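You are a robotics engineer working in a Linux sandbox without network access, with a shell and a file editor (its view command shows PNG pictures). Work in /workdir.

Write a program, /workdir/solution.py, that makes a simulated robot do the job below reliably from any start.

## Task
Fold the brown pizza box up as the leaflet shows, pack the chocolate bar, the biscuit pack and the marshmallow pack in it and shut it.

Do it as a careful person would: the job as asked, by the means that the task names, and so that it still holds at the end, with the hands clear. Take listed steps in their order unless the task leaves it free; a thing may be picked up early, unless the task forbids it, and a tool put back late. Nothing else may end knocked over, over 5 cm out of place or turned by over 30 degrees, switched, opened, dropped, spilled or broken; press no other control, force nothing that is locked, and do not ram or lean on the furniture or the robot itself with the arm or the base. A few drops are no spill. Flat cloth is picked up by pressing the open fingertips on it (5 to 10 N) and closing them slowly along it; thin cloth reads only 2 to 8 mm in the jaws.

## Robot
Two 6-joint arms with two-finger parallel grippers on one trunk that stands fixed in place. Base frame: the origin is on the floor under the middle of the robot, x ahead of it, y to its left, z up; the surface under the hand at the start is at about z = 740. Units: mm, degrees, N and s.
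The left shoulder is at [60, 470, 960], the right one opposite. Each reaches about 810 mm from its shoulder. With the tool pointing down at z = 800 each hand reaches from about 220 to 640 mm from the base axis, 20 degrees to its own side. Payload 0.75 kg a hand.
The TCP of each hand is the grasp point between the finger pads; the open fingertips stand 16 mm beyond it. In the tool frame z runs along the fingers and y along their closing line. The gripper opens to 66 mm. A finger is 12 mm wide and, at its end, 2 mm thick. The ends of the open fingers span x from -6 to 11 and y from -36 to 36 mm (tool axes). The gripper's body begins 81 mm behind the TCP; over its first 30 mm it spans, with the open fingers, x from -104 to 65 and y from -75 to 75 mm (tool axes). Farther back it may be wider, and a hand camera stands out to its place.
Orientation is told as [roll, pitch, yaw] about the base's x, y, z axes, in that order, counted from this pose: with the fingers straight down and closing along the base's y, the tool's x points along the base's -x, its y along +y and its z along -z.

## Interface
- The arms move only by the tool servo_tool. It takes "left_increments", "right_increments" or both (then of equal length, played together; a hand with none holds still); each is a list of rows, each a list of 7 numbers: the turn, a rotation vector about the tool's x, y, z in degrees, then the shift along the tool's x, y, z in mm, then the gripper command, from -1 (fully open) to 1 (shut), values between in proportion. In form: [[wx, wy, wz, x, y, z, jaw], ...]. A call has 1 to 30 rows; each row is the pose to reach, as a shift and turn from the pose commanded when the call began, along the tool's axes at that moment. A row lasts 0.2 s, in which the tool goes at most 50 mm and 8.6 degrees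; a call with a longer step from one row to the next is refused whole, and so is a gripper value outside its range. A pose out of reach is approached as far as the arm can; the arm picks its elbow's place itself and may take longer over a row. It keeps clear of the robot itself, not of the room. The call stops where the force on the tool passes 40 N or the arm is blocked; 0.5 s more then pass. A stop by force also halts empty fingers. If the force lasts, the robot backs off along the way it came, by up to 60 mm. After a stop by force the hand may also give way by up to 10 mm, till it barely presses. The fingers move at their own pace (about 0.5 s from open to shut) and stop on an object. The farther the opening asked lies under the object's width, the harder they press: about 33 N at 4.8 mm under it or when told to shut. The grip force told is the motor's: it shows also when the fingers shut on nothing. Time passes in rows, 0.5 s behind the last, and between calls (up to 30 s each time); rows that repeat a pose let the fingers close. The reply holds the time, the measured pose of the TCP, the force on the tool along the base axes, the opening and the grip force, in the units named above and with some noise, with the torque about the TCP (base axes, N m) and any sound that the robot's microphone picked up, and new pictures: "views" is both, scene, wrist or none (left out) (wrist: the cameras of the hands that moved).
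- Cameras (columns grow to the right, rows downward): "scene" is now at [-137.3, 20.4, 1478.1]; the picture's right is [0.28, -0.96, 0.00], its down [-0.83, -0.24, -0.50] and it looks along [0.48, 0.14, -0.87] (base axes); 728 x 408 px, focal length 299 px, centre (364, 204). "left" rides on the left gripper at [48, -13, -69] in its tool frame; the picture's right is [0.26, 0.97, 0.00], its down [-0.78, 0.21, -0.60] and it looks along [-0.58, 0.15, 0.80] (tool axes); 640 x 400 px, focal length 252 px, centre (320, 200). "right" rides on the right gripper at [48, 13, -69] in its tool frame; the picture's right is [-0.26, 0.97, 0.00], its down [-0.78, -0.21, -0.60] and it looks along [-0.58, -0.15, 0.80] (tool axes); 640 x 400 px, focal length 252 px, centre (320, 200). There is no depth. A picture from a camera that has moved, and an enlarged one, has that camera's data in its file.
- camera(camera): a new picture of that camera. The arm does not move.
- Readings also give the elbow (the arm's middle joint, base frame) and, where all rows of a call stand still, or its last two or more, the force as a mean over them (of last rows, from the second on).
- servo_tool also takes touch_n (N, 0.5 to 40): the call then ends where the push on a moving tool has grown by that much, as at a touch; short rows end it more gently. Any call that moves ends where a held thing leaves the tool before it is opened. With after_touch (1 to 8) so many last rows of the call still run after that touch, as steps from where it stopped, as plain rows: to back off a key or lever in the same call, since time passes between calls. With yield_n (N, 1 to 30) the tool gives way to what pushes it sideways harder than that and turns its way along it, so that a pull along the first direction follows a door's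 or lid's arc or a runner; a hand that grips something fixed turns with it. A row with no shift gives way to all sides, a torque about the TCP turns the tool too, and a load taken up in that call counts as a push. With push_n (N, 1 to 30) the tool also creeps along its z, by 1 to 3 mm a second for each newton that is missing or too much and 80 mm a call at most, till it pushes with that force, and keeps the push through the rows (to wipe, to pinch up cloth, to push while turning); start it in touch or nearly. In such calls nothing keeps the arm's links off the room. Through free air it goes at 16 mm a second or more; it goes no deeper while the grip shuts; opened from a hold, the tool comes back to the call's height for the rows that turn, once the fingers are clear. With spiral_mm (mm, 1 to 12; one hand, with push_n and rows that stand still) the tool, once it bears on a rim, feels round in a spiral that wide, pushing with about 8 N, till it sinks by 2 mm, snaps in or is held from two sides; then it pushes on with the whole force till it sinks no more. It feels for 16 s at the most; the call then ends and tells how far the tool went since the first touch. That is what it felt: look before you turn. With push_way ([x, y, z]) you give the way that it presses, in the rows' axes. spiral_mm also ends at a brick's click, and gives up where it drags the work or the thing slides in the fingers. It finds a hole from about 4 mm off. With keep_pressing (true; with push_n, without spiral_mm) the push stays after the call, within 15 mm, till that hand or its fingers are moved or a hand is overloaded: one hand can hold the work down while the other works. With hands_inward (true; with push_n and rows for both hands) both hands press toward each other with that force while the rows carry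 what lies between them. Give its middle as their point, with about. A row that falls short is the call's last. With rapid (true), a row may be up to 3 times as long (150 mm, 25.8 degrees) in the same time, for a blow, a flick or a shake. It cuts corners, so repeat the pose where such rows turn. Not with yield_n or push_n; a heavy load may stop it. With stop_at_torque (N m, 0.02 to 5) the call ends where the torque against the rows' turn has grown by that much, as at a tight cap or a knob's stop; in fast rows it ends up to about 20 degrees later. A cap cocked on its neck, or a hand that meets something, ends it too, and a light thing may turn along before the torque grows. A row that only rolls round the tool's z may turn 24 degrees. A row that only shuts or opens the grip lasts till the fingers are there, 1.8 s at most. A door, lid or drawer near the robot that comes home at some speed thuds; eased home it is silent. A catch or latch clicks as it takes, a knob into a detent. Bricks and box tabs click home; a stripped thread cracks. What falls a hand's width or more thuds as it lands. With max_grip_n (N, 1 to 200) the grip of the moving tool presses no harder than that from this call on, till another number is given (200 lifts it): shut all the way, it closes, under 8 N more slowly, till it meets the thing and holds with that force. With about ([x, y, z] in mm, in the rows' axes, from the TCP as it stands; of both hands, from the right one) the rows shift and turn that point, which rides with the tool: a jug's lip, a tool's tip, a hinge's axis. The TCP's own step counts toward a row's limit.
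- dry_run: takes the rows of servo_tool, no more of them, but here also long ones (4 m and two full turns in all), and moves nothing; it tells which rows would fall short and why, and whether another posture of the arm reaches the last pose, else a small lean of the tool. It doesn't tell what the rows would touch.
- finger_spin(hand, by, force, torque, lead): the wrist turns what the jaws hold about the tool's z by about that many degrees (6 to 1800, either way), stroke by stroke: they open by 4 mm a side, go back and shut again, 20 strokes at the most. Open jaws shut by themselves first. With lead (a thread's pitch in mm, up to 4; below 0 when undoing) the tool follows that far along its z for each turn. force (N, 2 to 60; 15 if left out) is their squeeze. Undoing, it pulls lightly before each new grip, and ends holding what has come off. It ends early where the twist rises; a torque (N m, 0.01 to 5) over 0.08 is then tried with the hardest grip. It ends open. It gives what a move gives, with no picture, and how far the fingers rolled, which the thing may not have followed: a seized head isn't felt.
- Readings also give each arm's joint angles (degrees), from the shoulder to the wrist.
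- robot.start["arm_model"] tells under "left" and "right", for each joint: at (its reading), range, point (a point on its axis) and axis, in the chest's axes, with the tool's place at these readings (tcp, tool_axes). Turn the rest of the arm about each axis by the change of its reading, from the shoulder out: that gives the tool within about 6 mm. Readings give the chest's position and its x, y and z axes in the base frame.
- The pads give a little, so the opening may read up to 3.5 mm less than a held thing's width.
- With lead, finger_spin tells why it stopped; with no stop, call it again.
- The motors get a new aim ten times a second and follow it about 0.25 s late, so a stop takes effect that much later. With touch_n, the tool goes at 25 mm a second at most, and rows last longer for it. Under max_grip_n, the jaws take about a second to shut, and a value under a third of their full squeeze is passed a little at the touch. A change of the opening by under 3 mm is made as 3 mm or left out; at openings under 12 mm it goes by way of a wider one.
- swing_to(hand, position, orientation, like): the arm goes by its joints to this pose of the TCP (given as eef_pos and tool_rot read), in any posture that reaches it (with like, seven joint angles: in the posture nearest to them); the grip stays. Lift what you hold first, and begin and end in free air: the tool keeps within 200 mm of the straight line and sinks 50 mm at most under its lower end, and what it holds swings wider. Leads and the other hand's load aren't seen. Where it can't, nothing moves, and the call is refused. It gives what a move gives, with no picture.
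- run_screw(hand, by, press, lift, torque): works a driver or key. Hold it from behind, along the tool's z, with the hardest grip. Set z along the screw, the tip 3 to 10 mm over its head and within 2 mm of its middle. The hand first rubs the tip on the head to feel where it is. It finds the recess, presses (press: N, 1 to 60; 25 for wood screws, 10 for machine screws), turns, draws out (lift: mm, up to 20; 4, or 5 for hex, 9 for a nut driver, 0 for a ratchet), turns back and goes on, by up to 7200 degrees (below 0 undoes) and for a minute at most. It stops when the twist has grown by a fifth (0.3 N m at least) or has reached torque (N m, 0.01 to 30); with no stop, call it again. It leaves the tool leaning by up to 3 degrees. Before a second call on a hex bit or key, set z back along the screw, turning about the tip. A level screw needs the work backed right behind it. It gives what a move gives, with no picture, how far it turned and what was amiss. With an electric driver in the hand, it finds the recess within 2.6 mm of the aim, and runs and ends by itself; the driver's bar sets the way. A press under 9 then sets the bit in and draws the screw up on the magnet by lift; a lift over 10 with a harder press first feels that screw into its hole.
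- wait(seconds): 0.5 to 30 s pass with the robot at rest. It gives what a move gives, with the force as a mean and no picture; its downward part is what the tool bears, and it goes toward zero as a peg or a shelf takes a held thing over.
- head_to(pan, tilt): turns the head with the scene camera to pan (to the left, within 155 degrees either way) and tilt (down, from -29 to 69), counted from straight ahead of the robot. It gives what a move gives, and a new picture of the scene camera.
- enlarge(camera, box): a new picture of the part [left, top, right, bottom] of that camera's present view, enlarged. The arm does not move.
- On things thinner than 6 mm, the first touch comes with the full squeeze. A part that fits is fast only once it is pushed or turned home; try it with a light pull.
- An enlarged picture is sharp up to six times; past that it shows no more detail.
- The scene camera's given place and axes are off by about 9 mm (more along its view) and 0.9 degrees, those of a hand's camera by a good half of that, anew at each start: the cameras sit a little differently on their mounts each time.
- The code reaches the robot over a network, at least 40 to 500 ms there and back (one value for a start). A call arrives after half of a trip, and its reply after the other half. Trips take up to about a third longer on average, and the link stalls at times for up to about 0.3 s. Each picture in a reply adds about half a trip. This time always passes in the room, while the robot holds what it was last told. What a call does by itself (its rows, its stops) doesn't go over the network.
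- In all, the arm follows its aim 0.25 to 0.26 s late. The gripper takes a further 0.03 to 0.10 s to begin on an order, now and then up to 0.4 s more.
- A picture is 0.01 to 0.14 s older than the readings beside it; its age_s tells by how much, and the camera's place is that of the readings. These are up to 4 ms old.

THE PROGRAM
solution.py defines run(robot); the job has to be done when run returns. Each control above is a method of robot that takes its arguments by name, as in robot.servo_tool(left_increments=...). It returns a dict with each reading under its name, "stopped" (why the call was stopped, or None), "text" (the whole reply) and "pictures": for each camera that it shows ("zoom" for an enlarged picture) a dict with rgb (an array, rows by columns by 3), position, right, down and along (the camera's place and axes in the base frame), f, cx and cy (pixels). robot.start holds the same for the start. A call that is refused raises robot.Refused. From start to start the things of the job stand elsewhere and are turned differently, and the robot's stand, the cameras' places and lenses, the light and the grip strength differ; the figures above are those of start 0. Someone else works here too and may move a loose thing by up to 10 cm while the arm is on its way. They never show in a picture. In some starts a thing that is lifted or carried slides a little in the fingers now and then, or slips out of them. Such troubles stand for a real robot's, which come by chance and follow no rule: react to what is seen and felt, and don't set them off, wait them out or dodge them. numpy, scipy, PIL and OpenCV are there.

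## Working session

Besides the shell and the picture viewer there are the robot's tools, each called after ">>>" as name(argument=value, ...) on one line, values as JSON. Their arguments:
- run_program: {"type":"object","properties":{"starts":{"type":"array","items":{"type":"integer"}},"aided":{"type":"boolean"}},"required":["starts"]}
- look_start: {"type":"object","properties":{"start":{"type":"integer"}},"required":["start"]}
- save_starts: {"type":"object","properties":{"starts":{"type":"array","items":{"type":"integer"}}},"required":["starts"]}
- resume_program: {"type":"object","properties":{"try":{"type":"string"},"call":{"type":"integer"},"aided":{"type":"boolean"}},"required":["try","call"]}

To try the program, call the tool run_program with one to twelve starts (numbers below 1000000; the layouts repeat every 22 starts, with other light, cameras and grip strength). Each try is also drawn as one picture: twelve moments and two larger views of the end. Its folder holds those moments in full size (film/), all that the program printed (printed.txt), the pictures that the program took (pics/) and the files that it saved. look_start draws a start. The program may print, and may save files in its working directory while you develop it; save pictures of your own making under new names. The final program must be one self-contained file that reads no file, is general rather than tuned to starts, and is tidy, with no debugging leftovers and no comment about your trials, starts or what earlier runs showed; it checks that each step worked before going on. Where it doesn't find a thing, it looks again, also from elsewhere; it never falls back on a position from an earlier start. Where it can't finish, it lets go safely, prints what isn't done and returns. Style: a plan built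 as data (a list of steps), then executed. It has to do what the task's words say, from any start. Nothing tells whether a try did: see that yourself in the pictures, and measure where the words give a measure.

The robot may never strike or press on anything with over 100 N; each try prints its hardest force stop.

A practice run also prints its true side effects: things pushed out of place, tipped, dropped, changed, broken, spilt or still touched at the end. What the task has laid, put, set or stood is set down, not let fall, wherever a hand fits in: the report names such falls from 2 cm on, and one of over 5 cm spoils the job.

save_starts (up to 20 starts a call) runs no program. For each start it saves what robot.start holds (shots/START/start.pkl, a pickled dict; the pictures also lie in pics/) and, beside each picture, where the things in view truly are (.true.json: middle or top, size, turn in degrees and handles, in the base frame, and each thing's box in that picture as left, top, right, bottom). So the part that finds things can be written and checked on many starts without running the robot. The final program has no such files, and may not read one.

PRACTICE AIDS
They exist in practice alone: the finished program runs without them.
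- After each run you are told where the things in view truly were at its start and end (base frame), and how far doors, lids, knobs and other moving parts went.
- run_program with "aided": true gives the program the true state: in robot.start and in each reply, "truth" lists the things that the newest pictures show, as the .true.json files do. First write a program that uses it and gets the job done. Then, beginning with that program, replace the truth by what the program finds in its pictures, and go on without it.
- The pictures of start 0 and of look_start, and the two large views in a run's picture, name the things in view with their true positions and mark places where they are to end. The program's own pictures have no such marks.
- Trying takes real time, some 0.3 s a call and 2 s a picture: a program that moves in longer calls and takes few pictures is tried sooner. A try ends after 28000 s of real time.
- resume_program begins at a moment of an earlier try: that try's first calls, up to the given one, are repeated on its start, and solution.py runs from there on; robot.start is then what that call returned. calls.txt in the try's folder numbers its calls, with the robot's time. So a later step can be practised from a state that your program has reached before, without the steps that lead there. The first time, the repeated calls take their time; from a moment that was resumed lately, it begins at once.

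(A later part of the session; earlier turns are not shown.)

```bash
cd /workdir && sed -n 1,420p src/f_job.py
```

```text
# ---------------------------------------------------------------------------------------- the handwork

HOME = {'left': np.array([300., 380, 1000]), 'right': np.array([300., -400, 1050])}
OTHER = {'left': 'right', 'right': 'left'}
REST = np.zeros(3)
STATION = np.array([418., -44, 182])                    # where both arms reach all of the box: x, y, yaw
HEAD = (0, 55), (18, 52), (-15, 60)                     # pan and tilt from which the head looks, in turn
FARTHEST = 727.                                         # how far from its shoulder a fingertip can touch a pack
GAP = 18.                                               # how far the card is to keep from the leaflet
PRIED = 18.                                             # the angle at which a panel stays once it has been pried up
GRASP = 11.                                             # how deep a panel is pinched
BITE = 13.                                              # how far below its top a pack is gripped
STRADDLE = 35.                                          # the opening with which the fingers span the flap's crease
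# The way of the flap into the box: the lid's slope, the flap's angle and the fingertip's place on it; rows to get there.
TUCK = [((66.5, 80, 27), 12), ((68, 92, 27), 14), ((69.5, 103, 27), 16), ((74, 103, 26), 10),
        ((77, 103, 25), 5), ((80, 103, 25), 5), ((83, 103, 24), 5)]


def strain(hand, p, R):
    """How awkward a pose is for an arm: under 1 where it is well within reach."""
    q = joints_of(hand, p, R)
    reach = np.linalg.norm(p - HAND * R[:, 2] - SHOULDER[hand])
    body = GRIPPER[hand] @ R.T + p
    plate = np.minimum(PLATE[0] - body[:, 0], PLATE[1] - body[:, 2]).max()
    return max((reach - 520) / 65, (q[1] + 40) / 27, (abs(q[3]) - 90) / 60, (abs(q[5]) - 110) / 45, (abs(q[4] - 70) - 25) / 28,
               1.5 + plate / 20, 1.5 + (TABLE - body[:, 2].min()) / 20)


def apart(points, hand, goal):
    """How far some points keep from the body of a gripper."""
    points = (points - goal.p) @ goal.R
    return min(np.maximum(part[0] - points, points - part[-1]).max(1).min() for part in BLOCKS[hand])


def body(hand, goal):
    return SKIN[hand] @ goal.R.T + goal.p


def low_corner(R):
    """The place on a fingertip's edge that comes down first, along the tool's x."""
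    return 2.5 - 8.5 * np.clip(8 * R[2, 0], -1, 1)


def standoff(R, finger, normal, depth):
    """How far the low corner of a pad is from an upright panel that this finger touches, reaching so deep."""
    corners = np.array([[x + flare * h - low_corner(R), finger * thick * (2 + .4 * h), -h]
                        for x, flare in ((-6, -.3), (11, .3)) for thick in (0, 1) for h in (0, -depth / R[2, 2])])
    return -(corners @ R.T @ normal).min()


class Crease:
    """A level crease in the box frame: a point of it, the way its flat panel lies, the panel's length and how far from
    upright a tool that pinches the panel has room to roll."""

    def __init__(self, name, point, out, length, most_roll=40):
        self.name, self.point, self.out, self.length = name, np.array([*point, CARD / 2]), out, length
        self.axis, self.most_roll = np.cross(out, Z), most_roll

    def turned(self, angle):
        return turn(self.axis * angle)

    def spot(self, angle, radius, outside=0.):
        """A point that turns with the panel, that far from the crease and that far off its middle plane."""
        return self.point + self.turned(angle) @ (radius * self.out - outside * Z)


class Job:
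    def __init__(self, robot):
        self.eye = Eye()
        self.arms = Arms(robot, self.eye)
        self.overview = self.view = self.crowded = None
        self.begun = set()

    # ----- poses in the box frame

    def at(self, point, R, finger=0., width=None, push=None, free=False):
        """The goal that puts a fingertip at a point; finger is its place along the closing line."""
        origin, B = self.eye.box()
        return Goal(origin + B @ (point - R @ [low_corner(R), finger, TIP_Z]), B @ R, width,
                    None if push is None else B @ push, free)

    def home(self, hand):
        toward = unit((HOME[hand] - SHOULDER[hand]) * [1, 1, 0])
        return Goal(HOME[hand], frame(-Z, np.cross(Z, toward)), None, REST, free=True)

    def lifted(self, hand, height):
        goal = self.arms.goal[hand]
        return Goal(goal.p + Z * max(0, TABLE + height - goal.p[2]), push=REST)

    def relaxed(self, hand, opening):
        """The goal at which a hand stops pressing and opens by so much, without moving."""
        return Goal(*self.arms.pose(hand), min(OPEN, self.arms.width(hand) + opening), REST)

    # ----- looking

    def take_in(self, camera, picture, search=None, **options):
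        """Fits the estimate to a picture; gives the share of the box's outline that matches."""
        if DEV.fake: return 1  # DEV
        DEV.keep(self, camera, picture, dict(options, search=search))  # DEV
        self.view = self.eye.see(camera, picture, self.arms.reply)
        if search:
            self.eye.search(self.view, *search)
        share = self.eye.update(self.view, **options)
        DEV.draw(self)  # DEV
        return share

    def turn_head(self, pan, tilt):
        reply = self.arms.call('head_to', pan=pan, tilt=tilt)
        self.overview = self.eye.see('scene', reply['pictures']['scene'], reply)

    def zoom(self, points):
        """An enlarged picture from the head of the part of the room around these points."""
        view = self.overview
        uv = view.project(self.eye.camera(view), points)
        half = min(.49, ((np.ptp(uv, axis=0) / 2 + 10) / view.size).max()) * view.size
        middle = np.clip((uv.min(0) + uv.max(0)) / 2, half, view.size - half)
        return self.arms.call('enlarge', camera='scene', box=[int(v) for v in np.r_[middle - half, middle + half]])['pictures']['zoom']

    def look_from_head(self, names, shift):
        picture = self.zoom(np.vstack(self.eye.box_hulls()))
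        return self.take_in('scene', picture, names and (names, shift), reaches=(24, 14, 8, 4, 3))

    def seek_box(self, turns, names, before, share=0.):
        """Seeks the box all over the table, if need be with the head turned otherwise, for a better fit than it has."""
        best = share, self.eye.state()
        for pan, tilt in HEAD:
            self.eye.restore(before)
            self.turn_head(pan, tilt)
            self.eye.find_box(self.overview, turns)
            share = self.look_from_head([*self.eye.limp, *names], 12)
            DEV.state(self, 'sought')  # DEV
            if share > best[0]:
                best = share, self.eye.state()
            if best[0] > .45:
                return self.eye.restore(best[1])
        self.eye.restore(before)
        raise Failed('the box is not to be seen')

    def recheck(self, *names):
        """Follows the box, and the creases named, in a picture from the head; gives how far it has moved."""
        before, pose = self.eye.state(), self.eye.x[Eye.BOX]
        self.eye.loosen(6, 1.5)
        share = self.look_from_head(names, 24)
        if share < .6:
            self.seek_box(np.arange(-45, 46, 3), names, before, share)
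        return np.linalg.norm((self.eye.x[Eye.BOX] - pose) * [1, 1, 3])

    def glance(self, hand):
        """Follows the box in a picture from the head, and in the one that the last move brought from this hand."""
        picture = self.arms.reply['pictures'][hand]
        if self.recheck() > 25:
            raise Failed('the box has moved')
        before = self.eye.state()
        self.eye.slacken(hand)
        pose = self.arms.pose(hand)[0]  # DEV
        if self.take_in(hand, picture) < .6:
            DEV.log('poor hand fit', round(self.eye.share, 2))  # DEV
            self.eye.restore(before)
        if np.linalg.norm(self.arms.pose(hand)[0] - pose) > 2: DEV.log('hand off', hand, self.eye.box()[1].T @ (self.arms.pose(hand)[0] - pose), round(self.eye.share, 2))  # DEV

    def gauge(self, name, low=40, high=130):
        """The angle of a standing panel, by its cut edge in the last picture; where that does not show, the estimate."""
        if DEV.fake: return self.eye.angle(name)  # DEV
        angle = self.eye.flutes(self.view, name, np.arange(low, high, 1.))
        DEV.log('gauge', name, angle and round(angle, 1), round(self.eye.ripple.max(), 2), round(self.eye.angle(name), 1), DEV.true(name))  # DEV
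        if angle is not None:
            self.eye.expect(name, angle, 3)
        return self.eye.angle(name)

    # ----- getting ready

    def survey(self):
        """Finds the flat blank."""
        self.arms.move({hand: [self.lifted(hand, 260), self.home(hand), Goal(width=OPEN)] for hand in HANDS})
        if DEV.fake: return self.turn_head(0, 55), self.eye.forget(Eye.BOX, DEV.fake, [1, 1, 1])  # DEV
        self.eye.x[Eye.BOX] = STATION
        self.turn_head(*HEAD[0])
        self.eye.balance(self.overview, [PLATE_HULL], GREY)
        self.seek_box(np.arange(-180, 180, 3), [], self.eye.state())
        self.eye.balance(self.view, self.eye.box_hulls(), BROWN)

    def calibrate(self):
        """Each hand looks at the flat blank in several postures, which tells where it truly is."""
        (origin, B), before, views = self.eye.box(), self.eye.state(), []
        for veer, lean, roll, height in ((0, 30, 0, 130), (40, 35, -30, 110), (-40, 35, 30, 110), (0, 25, 70, 90), (0, 25, -70, 90)):
            paths = {}
            for hand, spot in (('left', -130 * Y), ('right', 190 * Y)):
                spot = np.maximum(origin + B @ spot, [STATION[0], -np.inf, 0])
                toward = turn(Z * veer) @ unit((spot - SHOULDER[hand]) * [1, 1, 0])
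                R = turn(np.cross(toward, Z) * lean) @ frame(-Z, np.cross(Z, toward)) @ turn(Z * roll)
                sight = R @ [-.3, 0, 1]
                paths[hand] = [Goal(spot + sight * height / sight[2] * [.5, .5, 1], R, OPEN, free=True), Goal()]
            reply = self.arms.move(paths, views='wrist')
            if DEV.fake: continue  # DEV
            for hand in HANDS: DEV.keep(self, hand, reply['pictures'][hand], {})  # DEV
            views += [self.eye.see(hand, reply['pictures'][hand], reply) for hand in HANDS]
        self.clear(*HANDS, height=200)
        if DEV.fake: return  # DEV
        shares = self.eye.calibrate(views)
        DEV.log('calibrated', np.int32(100 * shares.T).tolist(), *[self.eye.offsets(hand) for hand in HANDS])  # DEV
        if np.sort(shares, 0)[1].min() < .5 or self.recheck() > 5:
            self.eye.restore(before)
            raise Failed("the hands' pictures do not agree with the head's")

    def crowding(self, poses):
        """For each pose of the box, by how much its card is too near the leaflet."""
        card = place(panel_frames(self.eye.x[Eye.ANGLES]), EDGE_PANEL, EDGE_POINT)
        return np.array([View.sample(self.crowded, cells(card @ turn(Z * yaw).T + [x, y, 0])[None]).max() for x, y, yaw in poses])

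    def station(self):
        """Where the box is to be worked on: as near the best place as the leaflet allows."""
        shifts = np.mgrid[-12:13:4, -40:41:4, -8:9:2].reshape(3, -1).T
        return STATION + shifts[(((shifts / [10, 30, 6]) ** 2).sum(1) + self.crowding(STATION + shifts) / 2).argmin()]

    def way_to(self, pose):
        way = pose - self.eye.x[Eye.BOX]
        return np.r_[way[:2], wrap(way[2])]

    def make_room(self):
        """Notes where the leaflet stands, and lays aside the packs that are in the box's way to its station."""
        eye = self.eye
        for _ in PACKS:
            self.turn_head(*HEAD[0])
            self.crowded = np.maximum(0, GAP + CELL / 2 - CELL * cv2.distanceTransform(np.uint8(1 - eye.bulk(self.overview)), cv2.DIST_L2, 0))
            station = self.station()
            way = np.linspace(station, station - self.way_to(station), 10)
            taken = cv2.erode(footprint([hull for pose in way for hull in eye.box_hulls(pose)]), disc(3))
            taken |= cv2.dilate(footprint(eye.box_hulls(station)), disc(2))
            found = {name: eye.fit_pack(self.overview, name) for name in PACKS}
            DEV.log('room', station, self.crowding([STATION, station]), *[np.r_[pose, 100 * fit] for pose, fit in found.values()])  # DEV
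            names = [name for name, (pose, fit) in found.items() if fit > .5 and (footprint([pack_hull(name, pose)]) & taken).any()]
            spot = names and self.free_spot(eye.bare(self.overview) * (1 - cv2.dilate(taken, disc(6))))
            if not spot:
                return
            self.transfer(names[0], spot, [(0, 30), (0, 4), (0, -1.5)])

    def free_spot(self, free):
        """The handiest spot (box frame), if any, on a map's free part for a pack that points at the left shoulder."""
        (origin, B), out = self.eye.box(), MAP - SHOULDER['left'][:2]
        reach, bearing = np.linalg.norm(out, axis=2), np.degrees(np.arctan2(out[..., 1], out[..., 0]))
        cost = np.full(reach.shape, np.inf)
        for yaw in range(-80, 21, 10):
            fits = (share_of(free, beyond_box(yaw, (145, 90)) < 0) > .99) & (abs(bearing - yaw) <= 5)
            cost[fits] = abs(reach[fits] - 480)
        cell = np.unravel_index(cost.argmin(), cost.shape)
        DEV.log('spot', MAP[cell], bearing[cell], cost[cell])  # DEV
        if cost[cell] < 190:
            return *(B.T @ (np.r_[MAP[cell], TABLE] - origin))[:2], bearing[cell] - self.eye.x[Eye.BOX][2]

    # ----- holding and pinching

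    def tool(self, lean, toward, closing):
        """Tool axes (box frame): fingers leaning from straight down toward a level direction."""
        return frame(turn(np.cross(toward, Z) * lean) @ -Z, closing)

    def cost(self, hand, goals):
        """Under 1 if all these goals are within reach and clear of everything."""
        return max(max(strain(hand, goal.p, goal.R), 1.5 - self.room(hand, goal) / 16, .5) for goal in goals)

    def room(self, hand, goal):
        """How far the body of the gripper keeps from the card and from the other gripper."""
        (origin, B), other = self.eye.box(), self.arms.goal[OTHER[hand]]
        card = place(panel_frames(self.eye.x[Eye.ANGLES]), EDGE_PANEL, EDGE_POINT) @ B.T + origin
        return min(apart(card, hand, goal), apart(body(OTHER[hand], other), hand, goal) - 15,
                   apart(body(hand, goal), OTHER[hand], other) - 15)

    def go_over(self, hand, goal, height=150, check=False, **options):
        """Brings a hand through free air to a goal and trims it there; with check, sees that the box is still in place."""
        last = self.arms.goal[hand]
        if np.linalg.norm((goal.p - last.p)[:2]) < 15 and np.linalg.norm(turn_of(goal.R @ last.R.T)) < 10:
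            height = 0
        above = Goal(goal.p + Z * max(0, TABLE + height - goal.p[2]), goal.R, goal.width, REST, free=True)
        routes = [[self.lifted(hand, height), Goal(above.p + back * unit(HOME[hand] - above.p), goal.R, goal.width, REST, free=True), above]
                  for back in (0, 80, 160)]
        route = max(routes, key=lambda route: min(8, *[self.room(hand, row) for row in self.arms.rows(hand, route, 30, 12)[1:]]))
        self.arms.move({hand: route + [goal, Goal()]}, **options)
        self.arms.trim(hand)
        if check and self.recheck() > 25:
            raise Failed('the box has moved')

    def bear_down(self, hand, goal, force, start=2):
        """Sets a hand down and makes it press with that force."""
        near = [Goal(goal.p + start * Z, goal.R, goal.width, REST)] if start else []
        self.arms.move({hand: near + [Goal(goal.p, goal.R, goal.width, -force * Z), Goal(), Goal()]}, speed=6)
        self.press(hand, force)

    def press(self, hand, force):
        for _ in range(4):
            lack = force - self.arms.force(hand)[2]
            if abs(lack) < 2.5 or DEV.fake: break  # DEV
            if abs(lack) < 2.5:
                break
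            self.arms.move({hand: [Goal(push=self.arms.goal[hand].push - np.clip(1.3 * lack, -8, 9) * Z), Goal(), Goal()]})

    def hold(self, hand, point, toward, force=20., later=lambda goal: goal, width=OPEN):
        """Presses the box on the table with both open fingertips; later tells where a goal is yet to be taken."""
        tools = [turn(Z * veer * toward[1]) @ self.tool(lean, toward, s * np.cross(Z, toward))
                 for lean in (15, 22, 30, 38, 45) for s in (1, -1) for veer in (0, 25)]
        R = min(tools, key=lambda R: self.cost(hand, [self.at(point, R), later(self.at(point, R))])
                + (GRIPPER[hand] @ R.T @ toward).max() / 100 + (1 + R[2, 2]) + abs(R[0, 2]) / 4)
        self.go_over(hand, self.at(point + 15 * Z, R, width=width), check=True)
        self.bear_down(hand, self.at(point, R), force)
        DEV.hand(self, hand, f'hold {R[:, 2] * 10}')  # DEV

    def clear(self, *hands, height=170):
        self.arms.move({hand: [self.relaxed(hand, 0), self.lifted(hand, height), self.home(hand), Goal()] for hand in hands})
        for hand in hands:
            self.arms.trim(hand)

    def withdraw(self):
        """Lets go of whatever is held or pressed, and takes both hands clear."""
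        arms = self.arms
        for hand in HANDS:
            arms.take_over(hand, min(OPEN, arms.width(hand)))
            p, R = arms.pose(hand)
            if p[2] < TABLE + 220:
                wide = Goal(p + 6 * Z, width=OPEN if arms.width(hand) > .8 else None)
                arms.attempt({hand: [Goal(), self.relaxed(hand, 16), Goal(), wide, Goal(), Goal(), Goal(p - 30 * R[:, 2] + 40 * Z)]}, speed=14)
        arms.attempt({hand: [self.lifted(hand, 200), self.home(hand), Goal(width=OPEN)] for hand in HANDS})
        for hand in HANDS:
            arms.trim(hand)

    def drag(self, slack):
        """Slides the box to its station, unless it is that near; it is turned only while its lid lies flat."""
        station, flat = self.station(), self.eye.angle('back') < 15
        if (station != STATION).any(): DEV.log('station', station, self.eye.x[Eye.BOX], self.crowding([station, self.eye.x[Eye.BOX]]))  # DEV
        for _ in range(6):
            (origin, B), pose, way = self.eye.box(), self.eye.x[Eye.BOX], self.way_to(station) * [1, 1, flat]
            if (abs(way) < slack).all() and np.diff(self.crowding([station, pose])) < GAP / 2:
                return
            spots = {'left': (np.array([0, 5 if self.eye.angle('right front ear') > 45 else -70, CARD]), Y, OPEN)}
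            if np.linalg.norm((origin + 215 * B @ Y - SHOULDER['right'])[:2]) < 305:
                self.slide(spots, pose + 80 * unit(way * [1, 1, 0]))    # so near its shoulder, the right hand would dig in
                continue
            if flat:
                winged = self.eye.angle('left wing') > 45
                spots['right'] = np.array([0 if winged else -25, 215, CARD]), -Y, 24 if winged else OPEN
            self.slide(spots, station)
        raise Failed('the box could not be brought within reach')

    def slide(self, spots, target):
        """Presses the fingertips on the box, each hand at its spot, and moves it toward a pose; one hand does not turn it."""
        arms = self.arms

        def way():
            return self.way_to(target) * [1, 1, len(spots) - 1]

        def along(goal, share=1.):
            origin, T = self.eye.box()[0], turn(Z * share * way()[2])
            return Goal(origin + share * way() * [1, 1, 0] + T @ (goal.p - origin), T @ goal.R)

        def sliding(hand, share, first):
            """A fingertip that is pushed away from its shoulder digs in, so it is pressed less."""
            goal = along(arms.goal[hand], share)
            ahead = (goal.p - arms.goal[hand].p) / max(6, np.linalg.norm(goal.p - arms.goal[hand].p))
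            push = pressing[hand] + 4 * ahead + 5 * max(0, ahead @ unit(goal.p - SHOULDER[hand])) * Z
            return Goal(goal.p, goal.R if first else None, push=push)
        for hand, (point, toward, width) in spots.items():
            self.hold(hand, point, toward, 11, along, width)
        pressing = {hand: arms.goal[hand].push for hand in spots}
        for stroke in range(5):
            shares = np.linspace(0, 1, 3 + int(np.linalg.norm(way() * [1, 1, 4]) / 7))[1:]
            moved = arms.attempt({hand: [sliding(hand, share, stroke == 0) for share in shares] + [Goal()] for hand in spots})
            self.eye.forget(Eye.BOX, self.eye.x[Eye.BOX] + way() * (.8 if len(shares) > 5 else .4), [4, 4, 2])
            if DEV.fake: self.eye.x[Eye.BOX] += way()  # DEV
            self.recheck()
            DEV.log('dragged', way(), *[np.int32(arms.force(hand)) for hand in spots], *[arms.goal[hand].p - arms.pose(hand)[0] for hand in spots])  # DEV
            if not moved or (abs(way()) < (5, 6, 1.5)).all():
                break
            for hand in spots:                          # a hand that sticks is pressed less
                lag = np.linalg.norm(arms.goal[hand].p - arms.pose(hand)[0])
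                pressing[hand] = pressing[hand] + Z * (lag > 12) * np.clip(arms.force(hand)[2] - 7, 0, 4)
        self.clear(*spots)
        self.recheck()
        DEV.state(self, 'dragged')  # DEV

    def outer(self, crease, base, point, roll, width, command=None, push=None):
        """The goal that puts the finger on the outer side of a crease at a point, the tool rolled about it."""
        return self.at(point, crease.turned(roll) @ base, np.sign(base[:, 1] @ crease.out) * width / 2, command, push)

    def inner(self, crease, base, point, roll, width, command=None, push=None):
        return self.outer(crease, base, point, roll, -width, command, push)

    def seat(self, hand, crease, base, pin):
        """Sets the open fingers down astride a flat panel, the inner one pinning the card and the outer one
        just clear of the table; gives the roll at which that is so."""
        arms, roll, idle = self.arms, -3.3, self.arms.torque(hand)
        self.bear_down(hand, self.inner(crease, base, pin, roll, OPEN), 20)
        while roll < 2:
            B = self.eye.box()[1]
            closing = B.T @ arms.pose(hand)[1][:, 1]
            drop = -OPEN * closing[2] * np.sign(closing @ crease.out)
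            if drop < 2.6 and (idle - arms.torque(hand)) @ B @ crease.axis > .02 * max(8, arms.force(hand)[2]):
                break
            roll += max(.5, drop - 3)
            arms.move({hand: [self.inner(crease, base, pin, roll, OPEN), Goal()]})
        self.press(hand, 21)
        return roll

    def pry(self, hand, crease, base, inset):
        """Bends a flat panel up with one hand: one fingertip pins the card, the other lifts the panel's edge,
        with pauses in which the crease gives. Tells for how much of the stroke, up to 1, the edge was held."""
        arms, pin, width = self.arms, crease.point - inset * crease.out + CARD / 2 * Z, crease.length + inset

        def goal(roll, command=None, push=None):
            return self.inner(crease, base, pin, roll, np.interp(roll, (20, 38), (width - 2, width - 5)), command, push)
        self.go_over(hand, self.inner(crease, base, pin + 25 * Z, 0, OPEN, OPEN), views='wrist')
        self.glance(hand)
        roll = self.seat(hand, crease, base, pin)
        DEV.hand(self, hand, f'seat {roll:.1f} {arms.goal[hand].push[2]:.0f}', crease.name)  # DEV
        arms.move({hand: [goal(roll, width - 18), Goal(), Goal(), Goal()]}, max_grip_n=13.5)
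        stages = [roll + np.r_[-.8, -1.5, np.arange(-1.5, 7, .8)], *np.split(np.linspace(roll + 7.5, 21, 15), 3), np.r_[22.5:39:2, 38.5, 38.5]]
        push, held = arms.goal[hand].push, 0
        for rolls in stages:
            moved = arms.attempt({hand: [goal(roll, push=push * np.interp(roll, (21, 33), (1, .65))) for roll in rolls]})
            DEV.hand(self, hand, 'stage', crease.name)  # DEV
            if DEV.fake: arms.reply[hand + '_grasp_force'] = 9  # DEV
            if not moved or arms.grip(hand) < 2:
                break
            held += 1
```

```bash
cd /workdir && sed -n 421,760p src/f_job.py
```

```text
            push = push + Z * (np.clip(arms.force(hand)[2] - 27, 0, 12) - (held == 1) * np.clip(19 - arms.force(hand)[2], 0, 6))
        roll, width = rolls[-1], min(OPEN, arms.width(hand) + 4)
        arms.move({hand: [Goal(push=.4 * arms.goal[hand].push), self.relaxed(hand, 4), Goal(), self.inner(crease, base, pin + 25 * Z, roll, width),
                          self.inner(crease, base, pin + 25 * Z, roll - 8, OPEN, OPEN), self.inner(crease, base, pin + 25 * Z, 0, OPEN), Goal()]},
                  spin=5, views='wrist')
        arms.trim(hand)
        DEV.hand(self, hand, 'rolled', crease.name)  # DEV
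        if held > 1:
            self.eye.expect(crease.name, min(30, self.eye.angle(crease.name) + (15 if held == len(stages) else 9)), 7)
        return held / len(stages)

    def pinch(self, hand, crease, base, rest):
        """Closes the jaws on a panel that stands open at an angle, rising with its edge; tells whether they hold it."""
        arms, path, opening = self.arms, [], None

        def deepest(angle):
            return crease.length * np.sin(np.radians(angle)) - min(5, rest / 5)
        for angle in np.linspace(rest, 90, 12):
            overlap = min(deepest(angle), np.interp(angle, (55, 88), (max(deepest(rest), GRASP), GRASP)))
            width = overlap / np.tan(np.radians(angle)) + CARD / np.sin(np.radians(angle))
            tip = crease.spot(angle, crease.length, CARD / 2) - overlap * Z
            path.append(self.outer(crease, base, tip, 0, width, opening, REST))
            opening = width - 3 if width > 9 else 0     # a row late, as the jaws answer sooner than the arm
        arms.move({hand: path[:1] + [Goal()] + path + [Goal(width=0), Goal()]}, speed=8, max_grip_n=200)
        DEV.hand(self, hand, 'pinched', crease.name)  # DEV
        for _ in range(2):
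            if arms.grip(hand) < 15 and self.holds_card(hand):      # the jaws have stopped on the slanting panel
                arms.move({hand: [Goal(width=arms.width(hand) + 3.5), Goal(), Goal(width=0), Goal(), Goal()]})
                DEV.hand(self, hand, 'pinched anew', crease.name)  # DEV
        return self.holds_card(hand, 3.4) and np.linalg.norm(arms.pose(hand)[0] - arms.goal[hand].p) < 13

    def holds_card(self, hand, most=9):
        return .8 < self.arms.width(hand) < most

    def take(self, hand, crease, base, inset=9.5, strokes=1):
        """Gets the edge of a panel between the fingers, upright; one that lies flat is first bent up by so many strokes."""
        rest = min(90, self.eye.angle(crease.name))
        for _ in range(4):
            if rest > 35:
                self.go_over(hand, self.at(crease.spot(rest, crease.length) + 25 * Z, base, width=OPEN), views='wrist')
            else:
                rest, done = PRIED, 0
                for _ in range(strokes + 2):
                    held = self.pry(hand, crease, base, inset)
                    done += 1 if held == 1 or done >= 1 else .34 * (held > .3)
                    if done >= strokes:
                        break
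            self.glance(hand)
            DEV.state(self, 'pried')  # DEV
            if self.pinch(hand, crease, base, rest):
                return self.eye.expect(crease.name, 50, 10)
            self.arms.move({hand: [self.relaxed(hand, 20), Goal(), self.lifted(hand, 100)]})
            rest, strokes = PRIED, 1
            self.eye.expect(crease.name, rest, 10)
        raise Failed(f'the {crease.name} could not be lifted')

    def bend(self, hand, crease, base, start, end, **options):
        """Turns a pinched panel about its crease; far over, the tool stops rolling and the panel tilts in the jaws."""
        path = []
        for angle in np.linspace(start, end, int(abs(end - start) / 5) + 2):
            roll = min(angle - 90, crease.most_roll)
            tilt = np.radians(angle - 90 - roll)
            width = GRASP * np.sin(tilt) + CARD * np.cos(tilt)
            push = np.interp(angle, (90, 130, 160), (5, 9, 24) if end > start else (3, 4, 8))
            path.append(self.outer(crease, base, crease.spot(angle, crease.length - GRASP, CARD / 2), roll, width, push=-push * Z))
        self.arms.move({hand: path + [Goal(), Goal()]}, **options)
        DEV.look(self, hand)  # DEV
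        DEV.hand(self, hand, f'bent {end}', crease.name)  # DEV
        if not self.holds_card(hand, 16):
            raise Failed(f'the {crease.name} has slipped from the fingers')

    def press_fold(self, hand, crease, base, fold):
        """Presses a panel that lies far over until the height of the outer fingertip shows that angle, and holds it."""
        arms, finger = self.arms, np.sign(base[:, 1] @ crease.out)
        for _ in range(6):
            (p, R), B = arms.pose(hand), self.eye.box()[1]
            tip = p + R @ [low_corner(B.T @ R), finger * arms.width(hand) / 2, TIP_Z]
            excess = tip[2] - TABLE - crease.spot(fold, crease.length - GRASP, CARD / 2)[2]
            DEV.look(self, hand)  # DEV
            DEV.hand(self, hand, f'excess {excess:.1f}', crease.name)  # DEV
            if excess < .7 or arms.force(hand)[2] > 30:
                break
            arms.move({hand: [Goal(push=arms.goal[hand].push - min(5, 1.5 * excess + 1) * Z), Goal(), Goal()]})
        arms.move({hand: [Goal(push=.88 * arms.goal[hand].push)] + [Goal()] * 26})

    def choose_base(self, hand, crease, poses):
        """The lean of the tool along a crease that is best for some poses: (point, roll about the crease)."""
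        def cost(R):
            goals = [self.at(point, crease.turned(roll) @ R) for point, roll in poses]
            rolls = np.array([joints_of(hand, goal.p, goal.R)[3::2] for goal in goals])
            flips = np.ptp(rolls, axis=0).max() > 200   # a wrist joint would have to pass its end
            return self.cost(hand, goals) + .3 * (1 + R[2, 2]) + flips
        return min((self.tool(lean, np.cross(Z, crease.out), s * crease.out) for lean in range(-45, 46, 5) for s in (1, -1)), key=cost)

    def stand(self, crease, anchor, fold, rest, ears=()):
        """Lifts a flat panel while the left hand holds the blank at a spot, and folds it so far that it stays upright."""
        hand = 'right'
        self.hold('left', np.array([*anchor, CARD]), Y)
        base = self.choose_base(hand, crease, [(crease.spot(roll, 25), roll) for roll in (0, 20, 29, 38)]
                                + [(crease.spot(fold, 35), crease.most_roll), (crease.spot(0, 25) + 130 * Z, 0)])
        DEV.log('base', base[:, 2], base[:, 0])  # DEV
        self.take(hand, crease, base, strokes=2)
        self.clear('left')
        self.bend(hand, crease, base, 90, 130)
        self.eye.expect(crease.name, 75, 12)
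        for name in ears:                               # the flat walls bend them outward
            self.eye.expect(name, -43, 6)
        self.bend(hand, crease, base, 130, fold, max_grip_n=9)
        self.press_fold(hand, crease, base, fold)
        DEV.look(self, hand)  # DEV
        DEV.hand(self, hand, 'held', crease.name)  # DEV
        self.bend(hand, crease, base, fold, 125)
        self.bend(hand, crease, base, 125, rest, max_grip_n=200)
        self.arms.move({hand: [Goal(push=REST), Goal(width=30), Goal(width=OPEN), Goal(), self.lifted(hand, 110)]})
        self.eye.expect(crease.name, min(rest, 97), 3)
        self.clear(hand)
        self.recheck()
        if not -7 < self.gauge(crease.name) - min(rest, 97) < 12:
            raise Failed(f'the {crease.name} does not stay upright')

    def stand_side(self, side):
        sign = SIDES[side]
        self.stand(Crease(side + ' side', (91.5 * sign, 46 - 11 * sign), sign * X, 51.5), (0, -125), 162, 92,
                   (side + ' front ear', side + ' back ear'))

    def steady(self, hand, crease, toward, angle, depth=24., force=10.):
        """Pinches an upright panel and holds it at an angle, pressing it on the table; gives the goal for any angle."""
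        point = crease.spot(angle, crease.length - depth)
        tools = [crease.turned(angle - 90) @ self.tool(lean, toward, s * crease.out) for lean in (22, 30, 38, 45) for s in (1, -1)]
        R = min(tools, key=lambda R: self.cost(hand, [self.at(point, R)]) + (GRIPPER[hand] @ R.T @ toward).max() / 100 + 1 + R[2, 2])
        self.go_over(hand, self.at(point + (depth + 20) * Z, R, width=OPEN), height=120, views='wrist')
        self.glance(hand)
        self.arms.move({hand: [self.at(point, R, width=30), Goal(), Goal(width=16), Goal(width=0), Goal(), Goal(), Goal(push=-force * Z), Goal()]},
                       speed=12, max_grip_n=200)
        DEV.hand(self, hand, 'steady', crease.name)  # DEV
        if not self.holds_card(hand):
            raise Failed(f'the {crease.name} is not between the fingers')
        self.eye.expect(crease.name, angle, 2)
        return lambda other: self.at(crease.spot(other, crease.length - depth), crease.turned(other - angle) @ R)

    def let_go(self, hand, height=110):
        self.arms.move({hand: [self.relaxed(hand, 0), Goal(width=26), Goal(), Goal(self.arms.pose(hand)[0] + 45 * Z), self.lifted(hand, height)]})

    def fold_ear(self, side, end):
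        """One hand holds a side wall leaning out a little, so that its ear swings clear of the floor. A finger of
        the other sweeps the ear round, and the jaws squeeze it toward the wall."""
        hand, sign = 'right' if end > 0 else 'left', SIDES[side]
        name, wall = f'{side} {"back" if end > 0 else "front"} ear', Crease(side + ' side', (91.5 * sign, -40 * end), sign * X, 51.5)
        self.gauge(name, -75, 115)
        held = self.steady(OTHER[hand], wall, end * Y, 86)

        def sweeping(style, angle, lift=0.):
            R, E = turn(Z * np.interp(angle, (-20, 70), (style[1], 0))) @ style[0], turn(Z * sign * end * angle)
            outer, normal = np.sign(sign * R[0, 1]), sign * E @ X
            point = [93.5 * sign, 93.2 * end, 32 + lift] + 40 * end * E @ Y + (CARD / 2 + standoff(R, -outer, normal, 19)) * normal
            width = np.clip(95.5 - sign * point[0] + np.interp(angle, (124, 142), (12, 0)), 14, OPEN)
            return self.at(point, R, -outer * width / 2, width)
        first, last = self.eye.angle(name) - 18, 154
        styles = [(self.tool(lean, -end * Y, s * X), -veer * end) for lean in range(15, 41, 5) for s in (1, -1) for veer in (0, 20, 35)]
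        style = min(styles, key=lambda style: 1 + style[0][2, 2] + abs(style[1]) / 200
                    + self.cost(hand, [sweeping(style, angle) for angle in (first, 0, 40, 100, last)]))
        DEV.log('style', style[0][:, 2] * 10, style[1], [round(self.cost(hand, [sweeping(style, angle)]), 1) for angle in (first, 0, 40, 100, last)])  # DEV
        above = sweeping(style, 0, 45)
        self.go_over(hand, Goal(above.p, above.R, OPEN), height=110, views='wrist')
        self.glance(hand)
        first = self.eye.angle(name) - 18
        self.arms.move({hand: [sweeping(style, first, 40), sweeping(style, first), Goal()]})
        self.arms.move({hand: [sweeping(style, angle) for angle in np.linspace(first, 124, 20)] + [Goal()]}, speed=9)
        DEV.look(self, hand)  # DEV
        DEV.hand(self, hand, 'half', name, side + ' side')  # DEV
        self.arms.move({hand: [sweeping(style, angle) for angle in np.linspace(130, last, 5)] + [Goal()] * 10}, speed=6)
        DEV.look(self, hand)  # DEV
        DEV.hand(self, hand, 'full', name, side + ' side')  # DEV
        self.arms.move({hand: [sweeping(style, angle) for angle in np.linspace(146, 66, 9)] + [sweeping(style, 66, 70)]}, speed=10)
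        self.arms.move({OTHER[hand]: [held(91.5), Goal()]})
        self.let_go(OTHER[hand])
        DEV.look(self, hand)  # DEV
        DEV.hand(self, hand, 'left', name, side + ' side')  # DEV
        self.eye.expect(name, 87, 6)
        self.eye.expect(wall.name, 91, 2)
        self.clear(*HANDS)
        self.recheck()
        self.gauge(wall.name)
        if not 62 < self.gauge(name, -75, 115) < 100:
            raise Failed(f'the {name} does not stay folded')

    def raise_front(self):
        """Lifts the front wall upright by the edge of the inner wall that hangs on it."""
        hand, crease = 'left', Crease('inner', (0, -154.2), -Y, 48.1)
        self.hold('right', np.array([0, 125, CARD]), -Y)
        base = self.choose_base(hand, crease, [(crease.spot(0, 25), 0), (crease.spot(38, 25), 38), (np.array([0, -80, 90]), 15)])
        self.take(hand, crease, base, inset=11)
        radius = crease.length - GRASP

        def carried(front, over):
            point = on_panel('inner', (0, -154.2 - radius, CARD / 2), {'front': front, 'inner': over})
            return self.at(point, crease.turned(min(15, front + over - 90)) @ base, push=-2 * Z)
        self.arms.move({hand: [carried(*pose) for pose in np.linspace((0, 90), (55, 50), 8)]
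                        + [carried(*pose) for pose in np.linspace((55, 50), (92, 25), 8)] + [Goal()] * 14}, views='wrist')
        DEV.hand(self, hand, 'up', 'front', 'rim', 'inner', 'right front ear', 'right side')  # DEV
        self.arms.move({hand: [carried(*pose) for pose in np.linspace((92, 25), (58, 32), 6)]
                        + [Goal(push=REST), Goal(width=30), Goal(width=48), Goal(), self.lifted(hand, 150)]}, views='wrist')
        DEV.hand(self, hand, 'left', 'front', 'rim', 'inner', 'right front ear', 'right side')  # DEV
        for name, angle in (('front', 50), ('rim', 0), ('inner', 32)):
            self.eye.expect(name, angle, 8)

    def roll_inner(self):
        """One fingertip takes the inner wall over and down while the other backs the front wall."""
        hand, crease, base = 'left', Crease('inner', (0, -96.6), -Y, 51.3), self.tool(13, -X, -Y)
        front, over = self.eye.angle('front'), self.eye.angle('rim') + self.eye.angle('inner')
        fresh = over < 70

        def pushing(front, over, outside=0., squeeze=0.):
            rim = np.interp(over, (60, 130, 180), (0, 10, 60))
            point = on_panel('inner', (-55, -193, -outside), {'front': front, 'rim': rim, 'inner': over - rim})
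            lean = min(35 if fresh else 20, .8 * (180 - over))
            width = 52 if over < 90 else min(52, (point[1] + 98.1 + np.interp(over, (90, 130), (4, 0))) / np.cos(np.radians(lean)))
            return self.inner(crease, base, point, -lean, width, max(0, width - squeeze), -np.interp(over, (60, 120, 150, 175), (0, 8, 6, 3)) * Z)

        def backing(front, lean, width=OPEN, outside=0., push=0.):
            return self.outer(crease, base, on_panel('front', (-55, -138, -outside), {'front': front}), -lean, width, width, push * Y)
        if self.arms.clicks >= 2:
            return self.check_front()
        if not self.arms.goal['right'].push.any():
            self.hold('right', np.array([0, 125, CARD]), -Y)
        names = 'front', 'rim', 'inner', 'right front ear', 'right side', 'left front ear', 'left side'  # DEV
        if fresh:
            upright = 90, max(45, over)
            start, path = pushing(front, over, 22), np.r_[np.linspace((front, over), upright, 8), np.linspace(upright, (90, 130), 12)]
            self.go_over(hand, start, height=150)
        else:                                           # it has been rolled over before: the outer finger leads
            first, path = backing(front, 45, outside=10), np.linspace((90, 105), (90, 130), 6)
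            self.go_over(hand, Goal(first.p - 45 * first.R[:, 2], first.R, OPEN), height=150)
            self.arms.move({hand: [first] + [backing(angle, lean, push=push) for angle, lean, push in np.linspace((front, 45, 0), (91, 30, 5), 8)]
                            + [Goal(), backing(91, 30, 45, push=5), Goal(), backing(91, 20, 45, push=4)]}, speed=8)
            DEV.look(self, hand); DEV.hand(self, hand, 'backed', *names)  # DEV
        self.arms.move({hand: [pushing(*pose) for pose in path] + [Goal()]}, speed=8)
        DEV.hand(self, hand, 'over', *names)  # DEV
        self.arms.move({hand: [pushing(90, over, 0, np.interp(over, (130, 165, 180), (0, 4, 10))) for over in np.linspace(130, 180, 14)]
                        + [Goal()] * 3}, speed=6)
        DEV.look(self, hand); DEV.hand(self, hand, 'shut', *names)  # DEV
        if self.arms.width(hand) < 20:
            self.lock_tabs()
        self.arms.move({hand: [self.relaxed(hand, 0), Goal(width=OPEN), Goal(), Goal(), self.lifted(hand, 110)]})
        self.clear(*HANDS)
        self.check_front()

    def lock_tabs(self):
        """Presses on the rim and eases the squeeze on the walls, till the tabs are heard to click."""
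        arms, R = self.arms, self.tool(38, -X, X)
        beside = self.at(np.array([86., 0, 98]), R, width=0)
        self.go_over('right', beside, height=100)
        top, seated = np.array([65, self.tip('left', 2.5)[1] - 1, 56]), False
        for force in (25, 28, 30, 32, 32, 34):
            if not seated:
                arms.move({'right': [self.at(top - 20 * R[:, 2], R), Goal()]}, speed=16)
                arms.trim('right')
                self.bear_down('right', self.at(top, R), 20)
            self.press('right', force)
            miss = self.tip('right', 2.5) - top
            DEV.log('miss', top, miss)  # DEV
            seated = miss[2] > -7
            if not seated:                              # it has slid off the rim
                arms.move({'right': [self.relaxed('right', 0), self.at(top + miss * [1, 1, 0] + 16 * Z, R)]}, speed=10)
                top[1] -= 4 * np.sign(miss[1])
                continue
            for width, grip in ((0, 200), (0, 5), (12.5, 200)):
                arms.move({'left': [Goal(width=width)] + [Goal()] * 5}, max_grip_n=grip)
                DEV.hand(self, 'left', 'eased', 'front', 'rim', 'inner')  # DEV
            DEV.hand(self, 'right', 'top', 'front', 'rim', 'inner')  # DEV
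            if arms.clicks >= 2:
                self.press('right', 32)
                arms.move({'right': [Goal()] * 28})     # the creases settle
                DEV.hand(self, 'right', 'home', 'front', 'rim', 'inner')  # DEV
                break
        arms.attempt({'right': [self.relaxed('right', 0), self.at(top - 20 * R[:, 2], R), beside]})

    def check_front(self):
        for name in ('front', 'rim', 'inner', 'right side', 'left side', 'right front ear', 'left front ear'):
            self.eye.expect(name, 90, 1)
        self.recheck('front')
        if self.eye.angle('front') < 80:
            self.eye.expect('rim', 33, 5)
            self.eye.expect('inner', 72, 8)
            self.arms.clicks = 0
            raise Failed('the tabs have not locked')
        self.eye.expect('front', 90, 1)

    def raise_back(self):
        """Lifts the lid by its flap and draws it taut, which stands the back wall up; then lays it out again."""
        arms, hand, crease = self.arms, 'right', Crease('flap', (0, 331), Y, 41.7)
        self.hold('left', np.array([0, 25, CARD]), Y, 24)
        base = self.choose_base(hand, crease, [(crease.spot(0, 25), 0), (crease.spot(38, 25), 38), (crease.spot(55, 30), -35),
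                                               (np.array([0, 40, 260]), 0)])
        self.take(hand, crease, base)

        def carried(back, lid, flap, pull):
            point = on_panel('flap', (0, 331 + crease.length - GRASP, CARD / 2), dict(back=back, lid=lid, flap=flap))
            return self.at(point, crease.turned(back + lid + flap - 90) @ base, push=pull * crease.turned(back + lid) @ Y)

        def arc(*poses):
            return [carried(*pose) for a, b in zip(poses, poses[1:]) for pose in np.linspace(a, b, 7)[1:]]
        upright, flat = (91, 14, -10, 11), (0, 0, 55, 9)
        arms.move({hand: arc((0, 0, 60, 0), (40, 6, 40, 5), upright) + [Goal()] * 3}, speed=22)
        DEV.look(self, hand); DEV.hand(self, hand, 'up', 'back', 'lid', 'flap')  # DEV
        arms.move({hand: arc(upright, (45, 0, 35, 2), flat)}, speed=22)
        arms.move({hand: [Goal(push=arms.goal[hand].push - 5 * Z)] + [Goal()] * 29})
        DEV.look(self, hand); DEV.hand(self, hand, 'down', 'back', 'lid', 'flap'); DEV.hand(self, 'left')  # DEV
        self.crease_flap(hand, crease, base)

    def crease_flap(self, hand, crease, base):
        """Folds the pinched flap a little past upright; it keeps the spring that will hold the lid shut."""
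        self.bend(hand, crease, base, 60, 102)
        self.bend(hand, crease, base, 102, 72)
        self.arms.move({hand: [self.relaxed(hand, 0), Goal(width=40), Goal(), Goal(), self.lifted(hand, 110)]})
        self.clear(*HANDS)
        self.eye.expect('back', 4, 5)
        self.eye.expect('lid', -3, 5)
        self.eye.expect('flap', 56, 8)
        self.eye.limp = {'back', 'lid'}
        self.recheck('flap')

    def stand_wing(self, side):
        self.stand(Crease(side + ' wing', (87.3 * SIDES[side], 272), SIDES[side] * X, 43.2, 35), (0, 25), 168, 102)

    def lift_lid(self):
        """Takes the lid up by a wing, which pivots a little in the jaws, till the back wall stands; lets it sink to where it stays."""
        arms, hand, wing = self.arms, 'right', 99.
        if self.eye.angle('back') < 15 and self.gauge('left wing') < 88:
            self.stand_wing('left')
        self.hold('left', np.array([-25, 0, CARD]), Y, 20)

        def carried(base, back, lid, off=0.):
            point = on_panel('right wing', (115 + off, 245, CARD / 2), {'back': back, 'lid': lid, 'right wing': wing})
            return self.at(point, turn(X * (back + lid)) @ turn(Y * (90 - wing)) @ turn(-.14 * X * back) @ base)
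        arc = np.linspace((0, 0), (87, 4), 14)
        base = min((self.tool(50, -Y, s * X) for s in (1, -1)),
                   key=lambda base: self.cost(hand, [carried(base, *pose) for pose in arc[[0, 6, 13]]]))
        DEV.log('base', base[:, 2], base[:, 0], [round(self.cost(hand, [carried(base, *pose)]), 1) for pose in arc[[0, 6, 13]]])  # DEV
        DEV.log([np.int32(joints_of(hand, g.p, g.R)).tolist() for g in [carried(base, *pose) for pose in arc[::3]]])  # DEV
```

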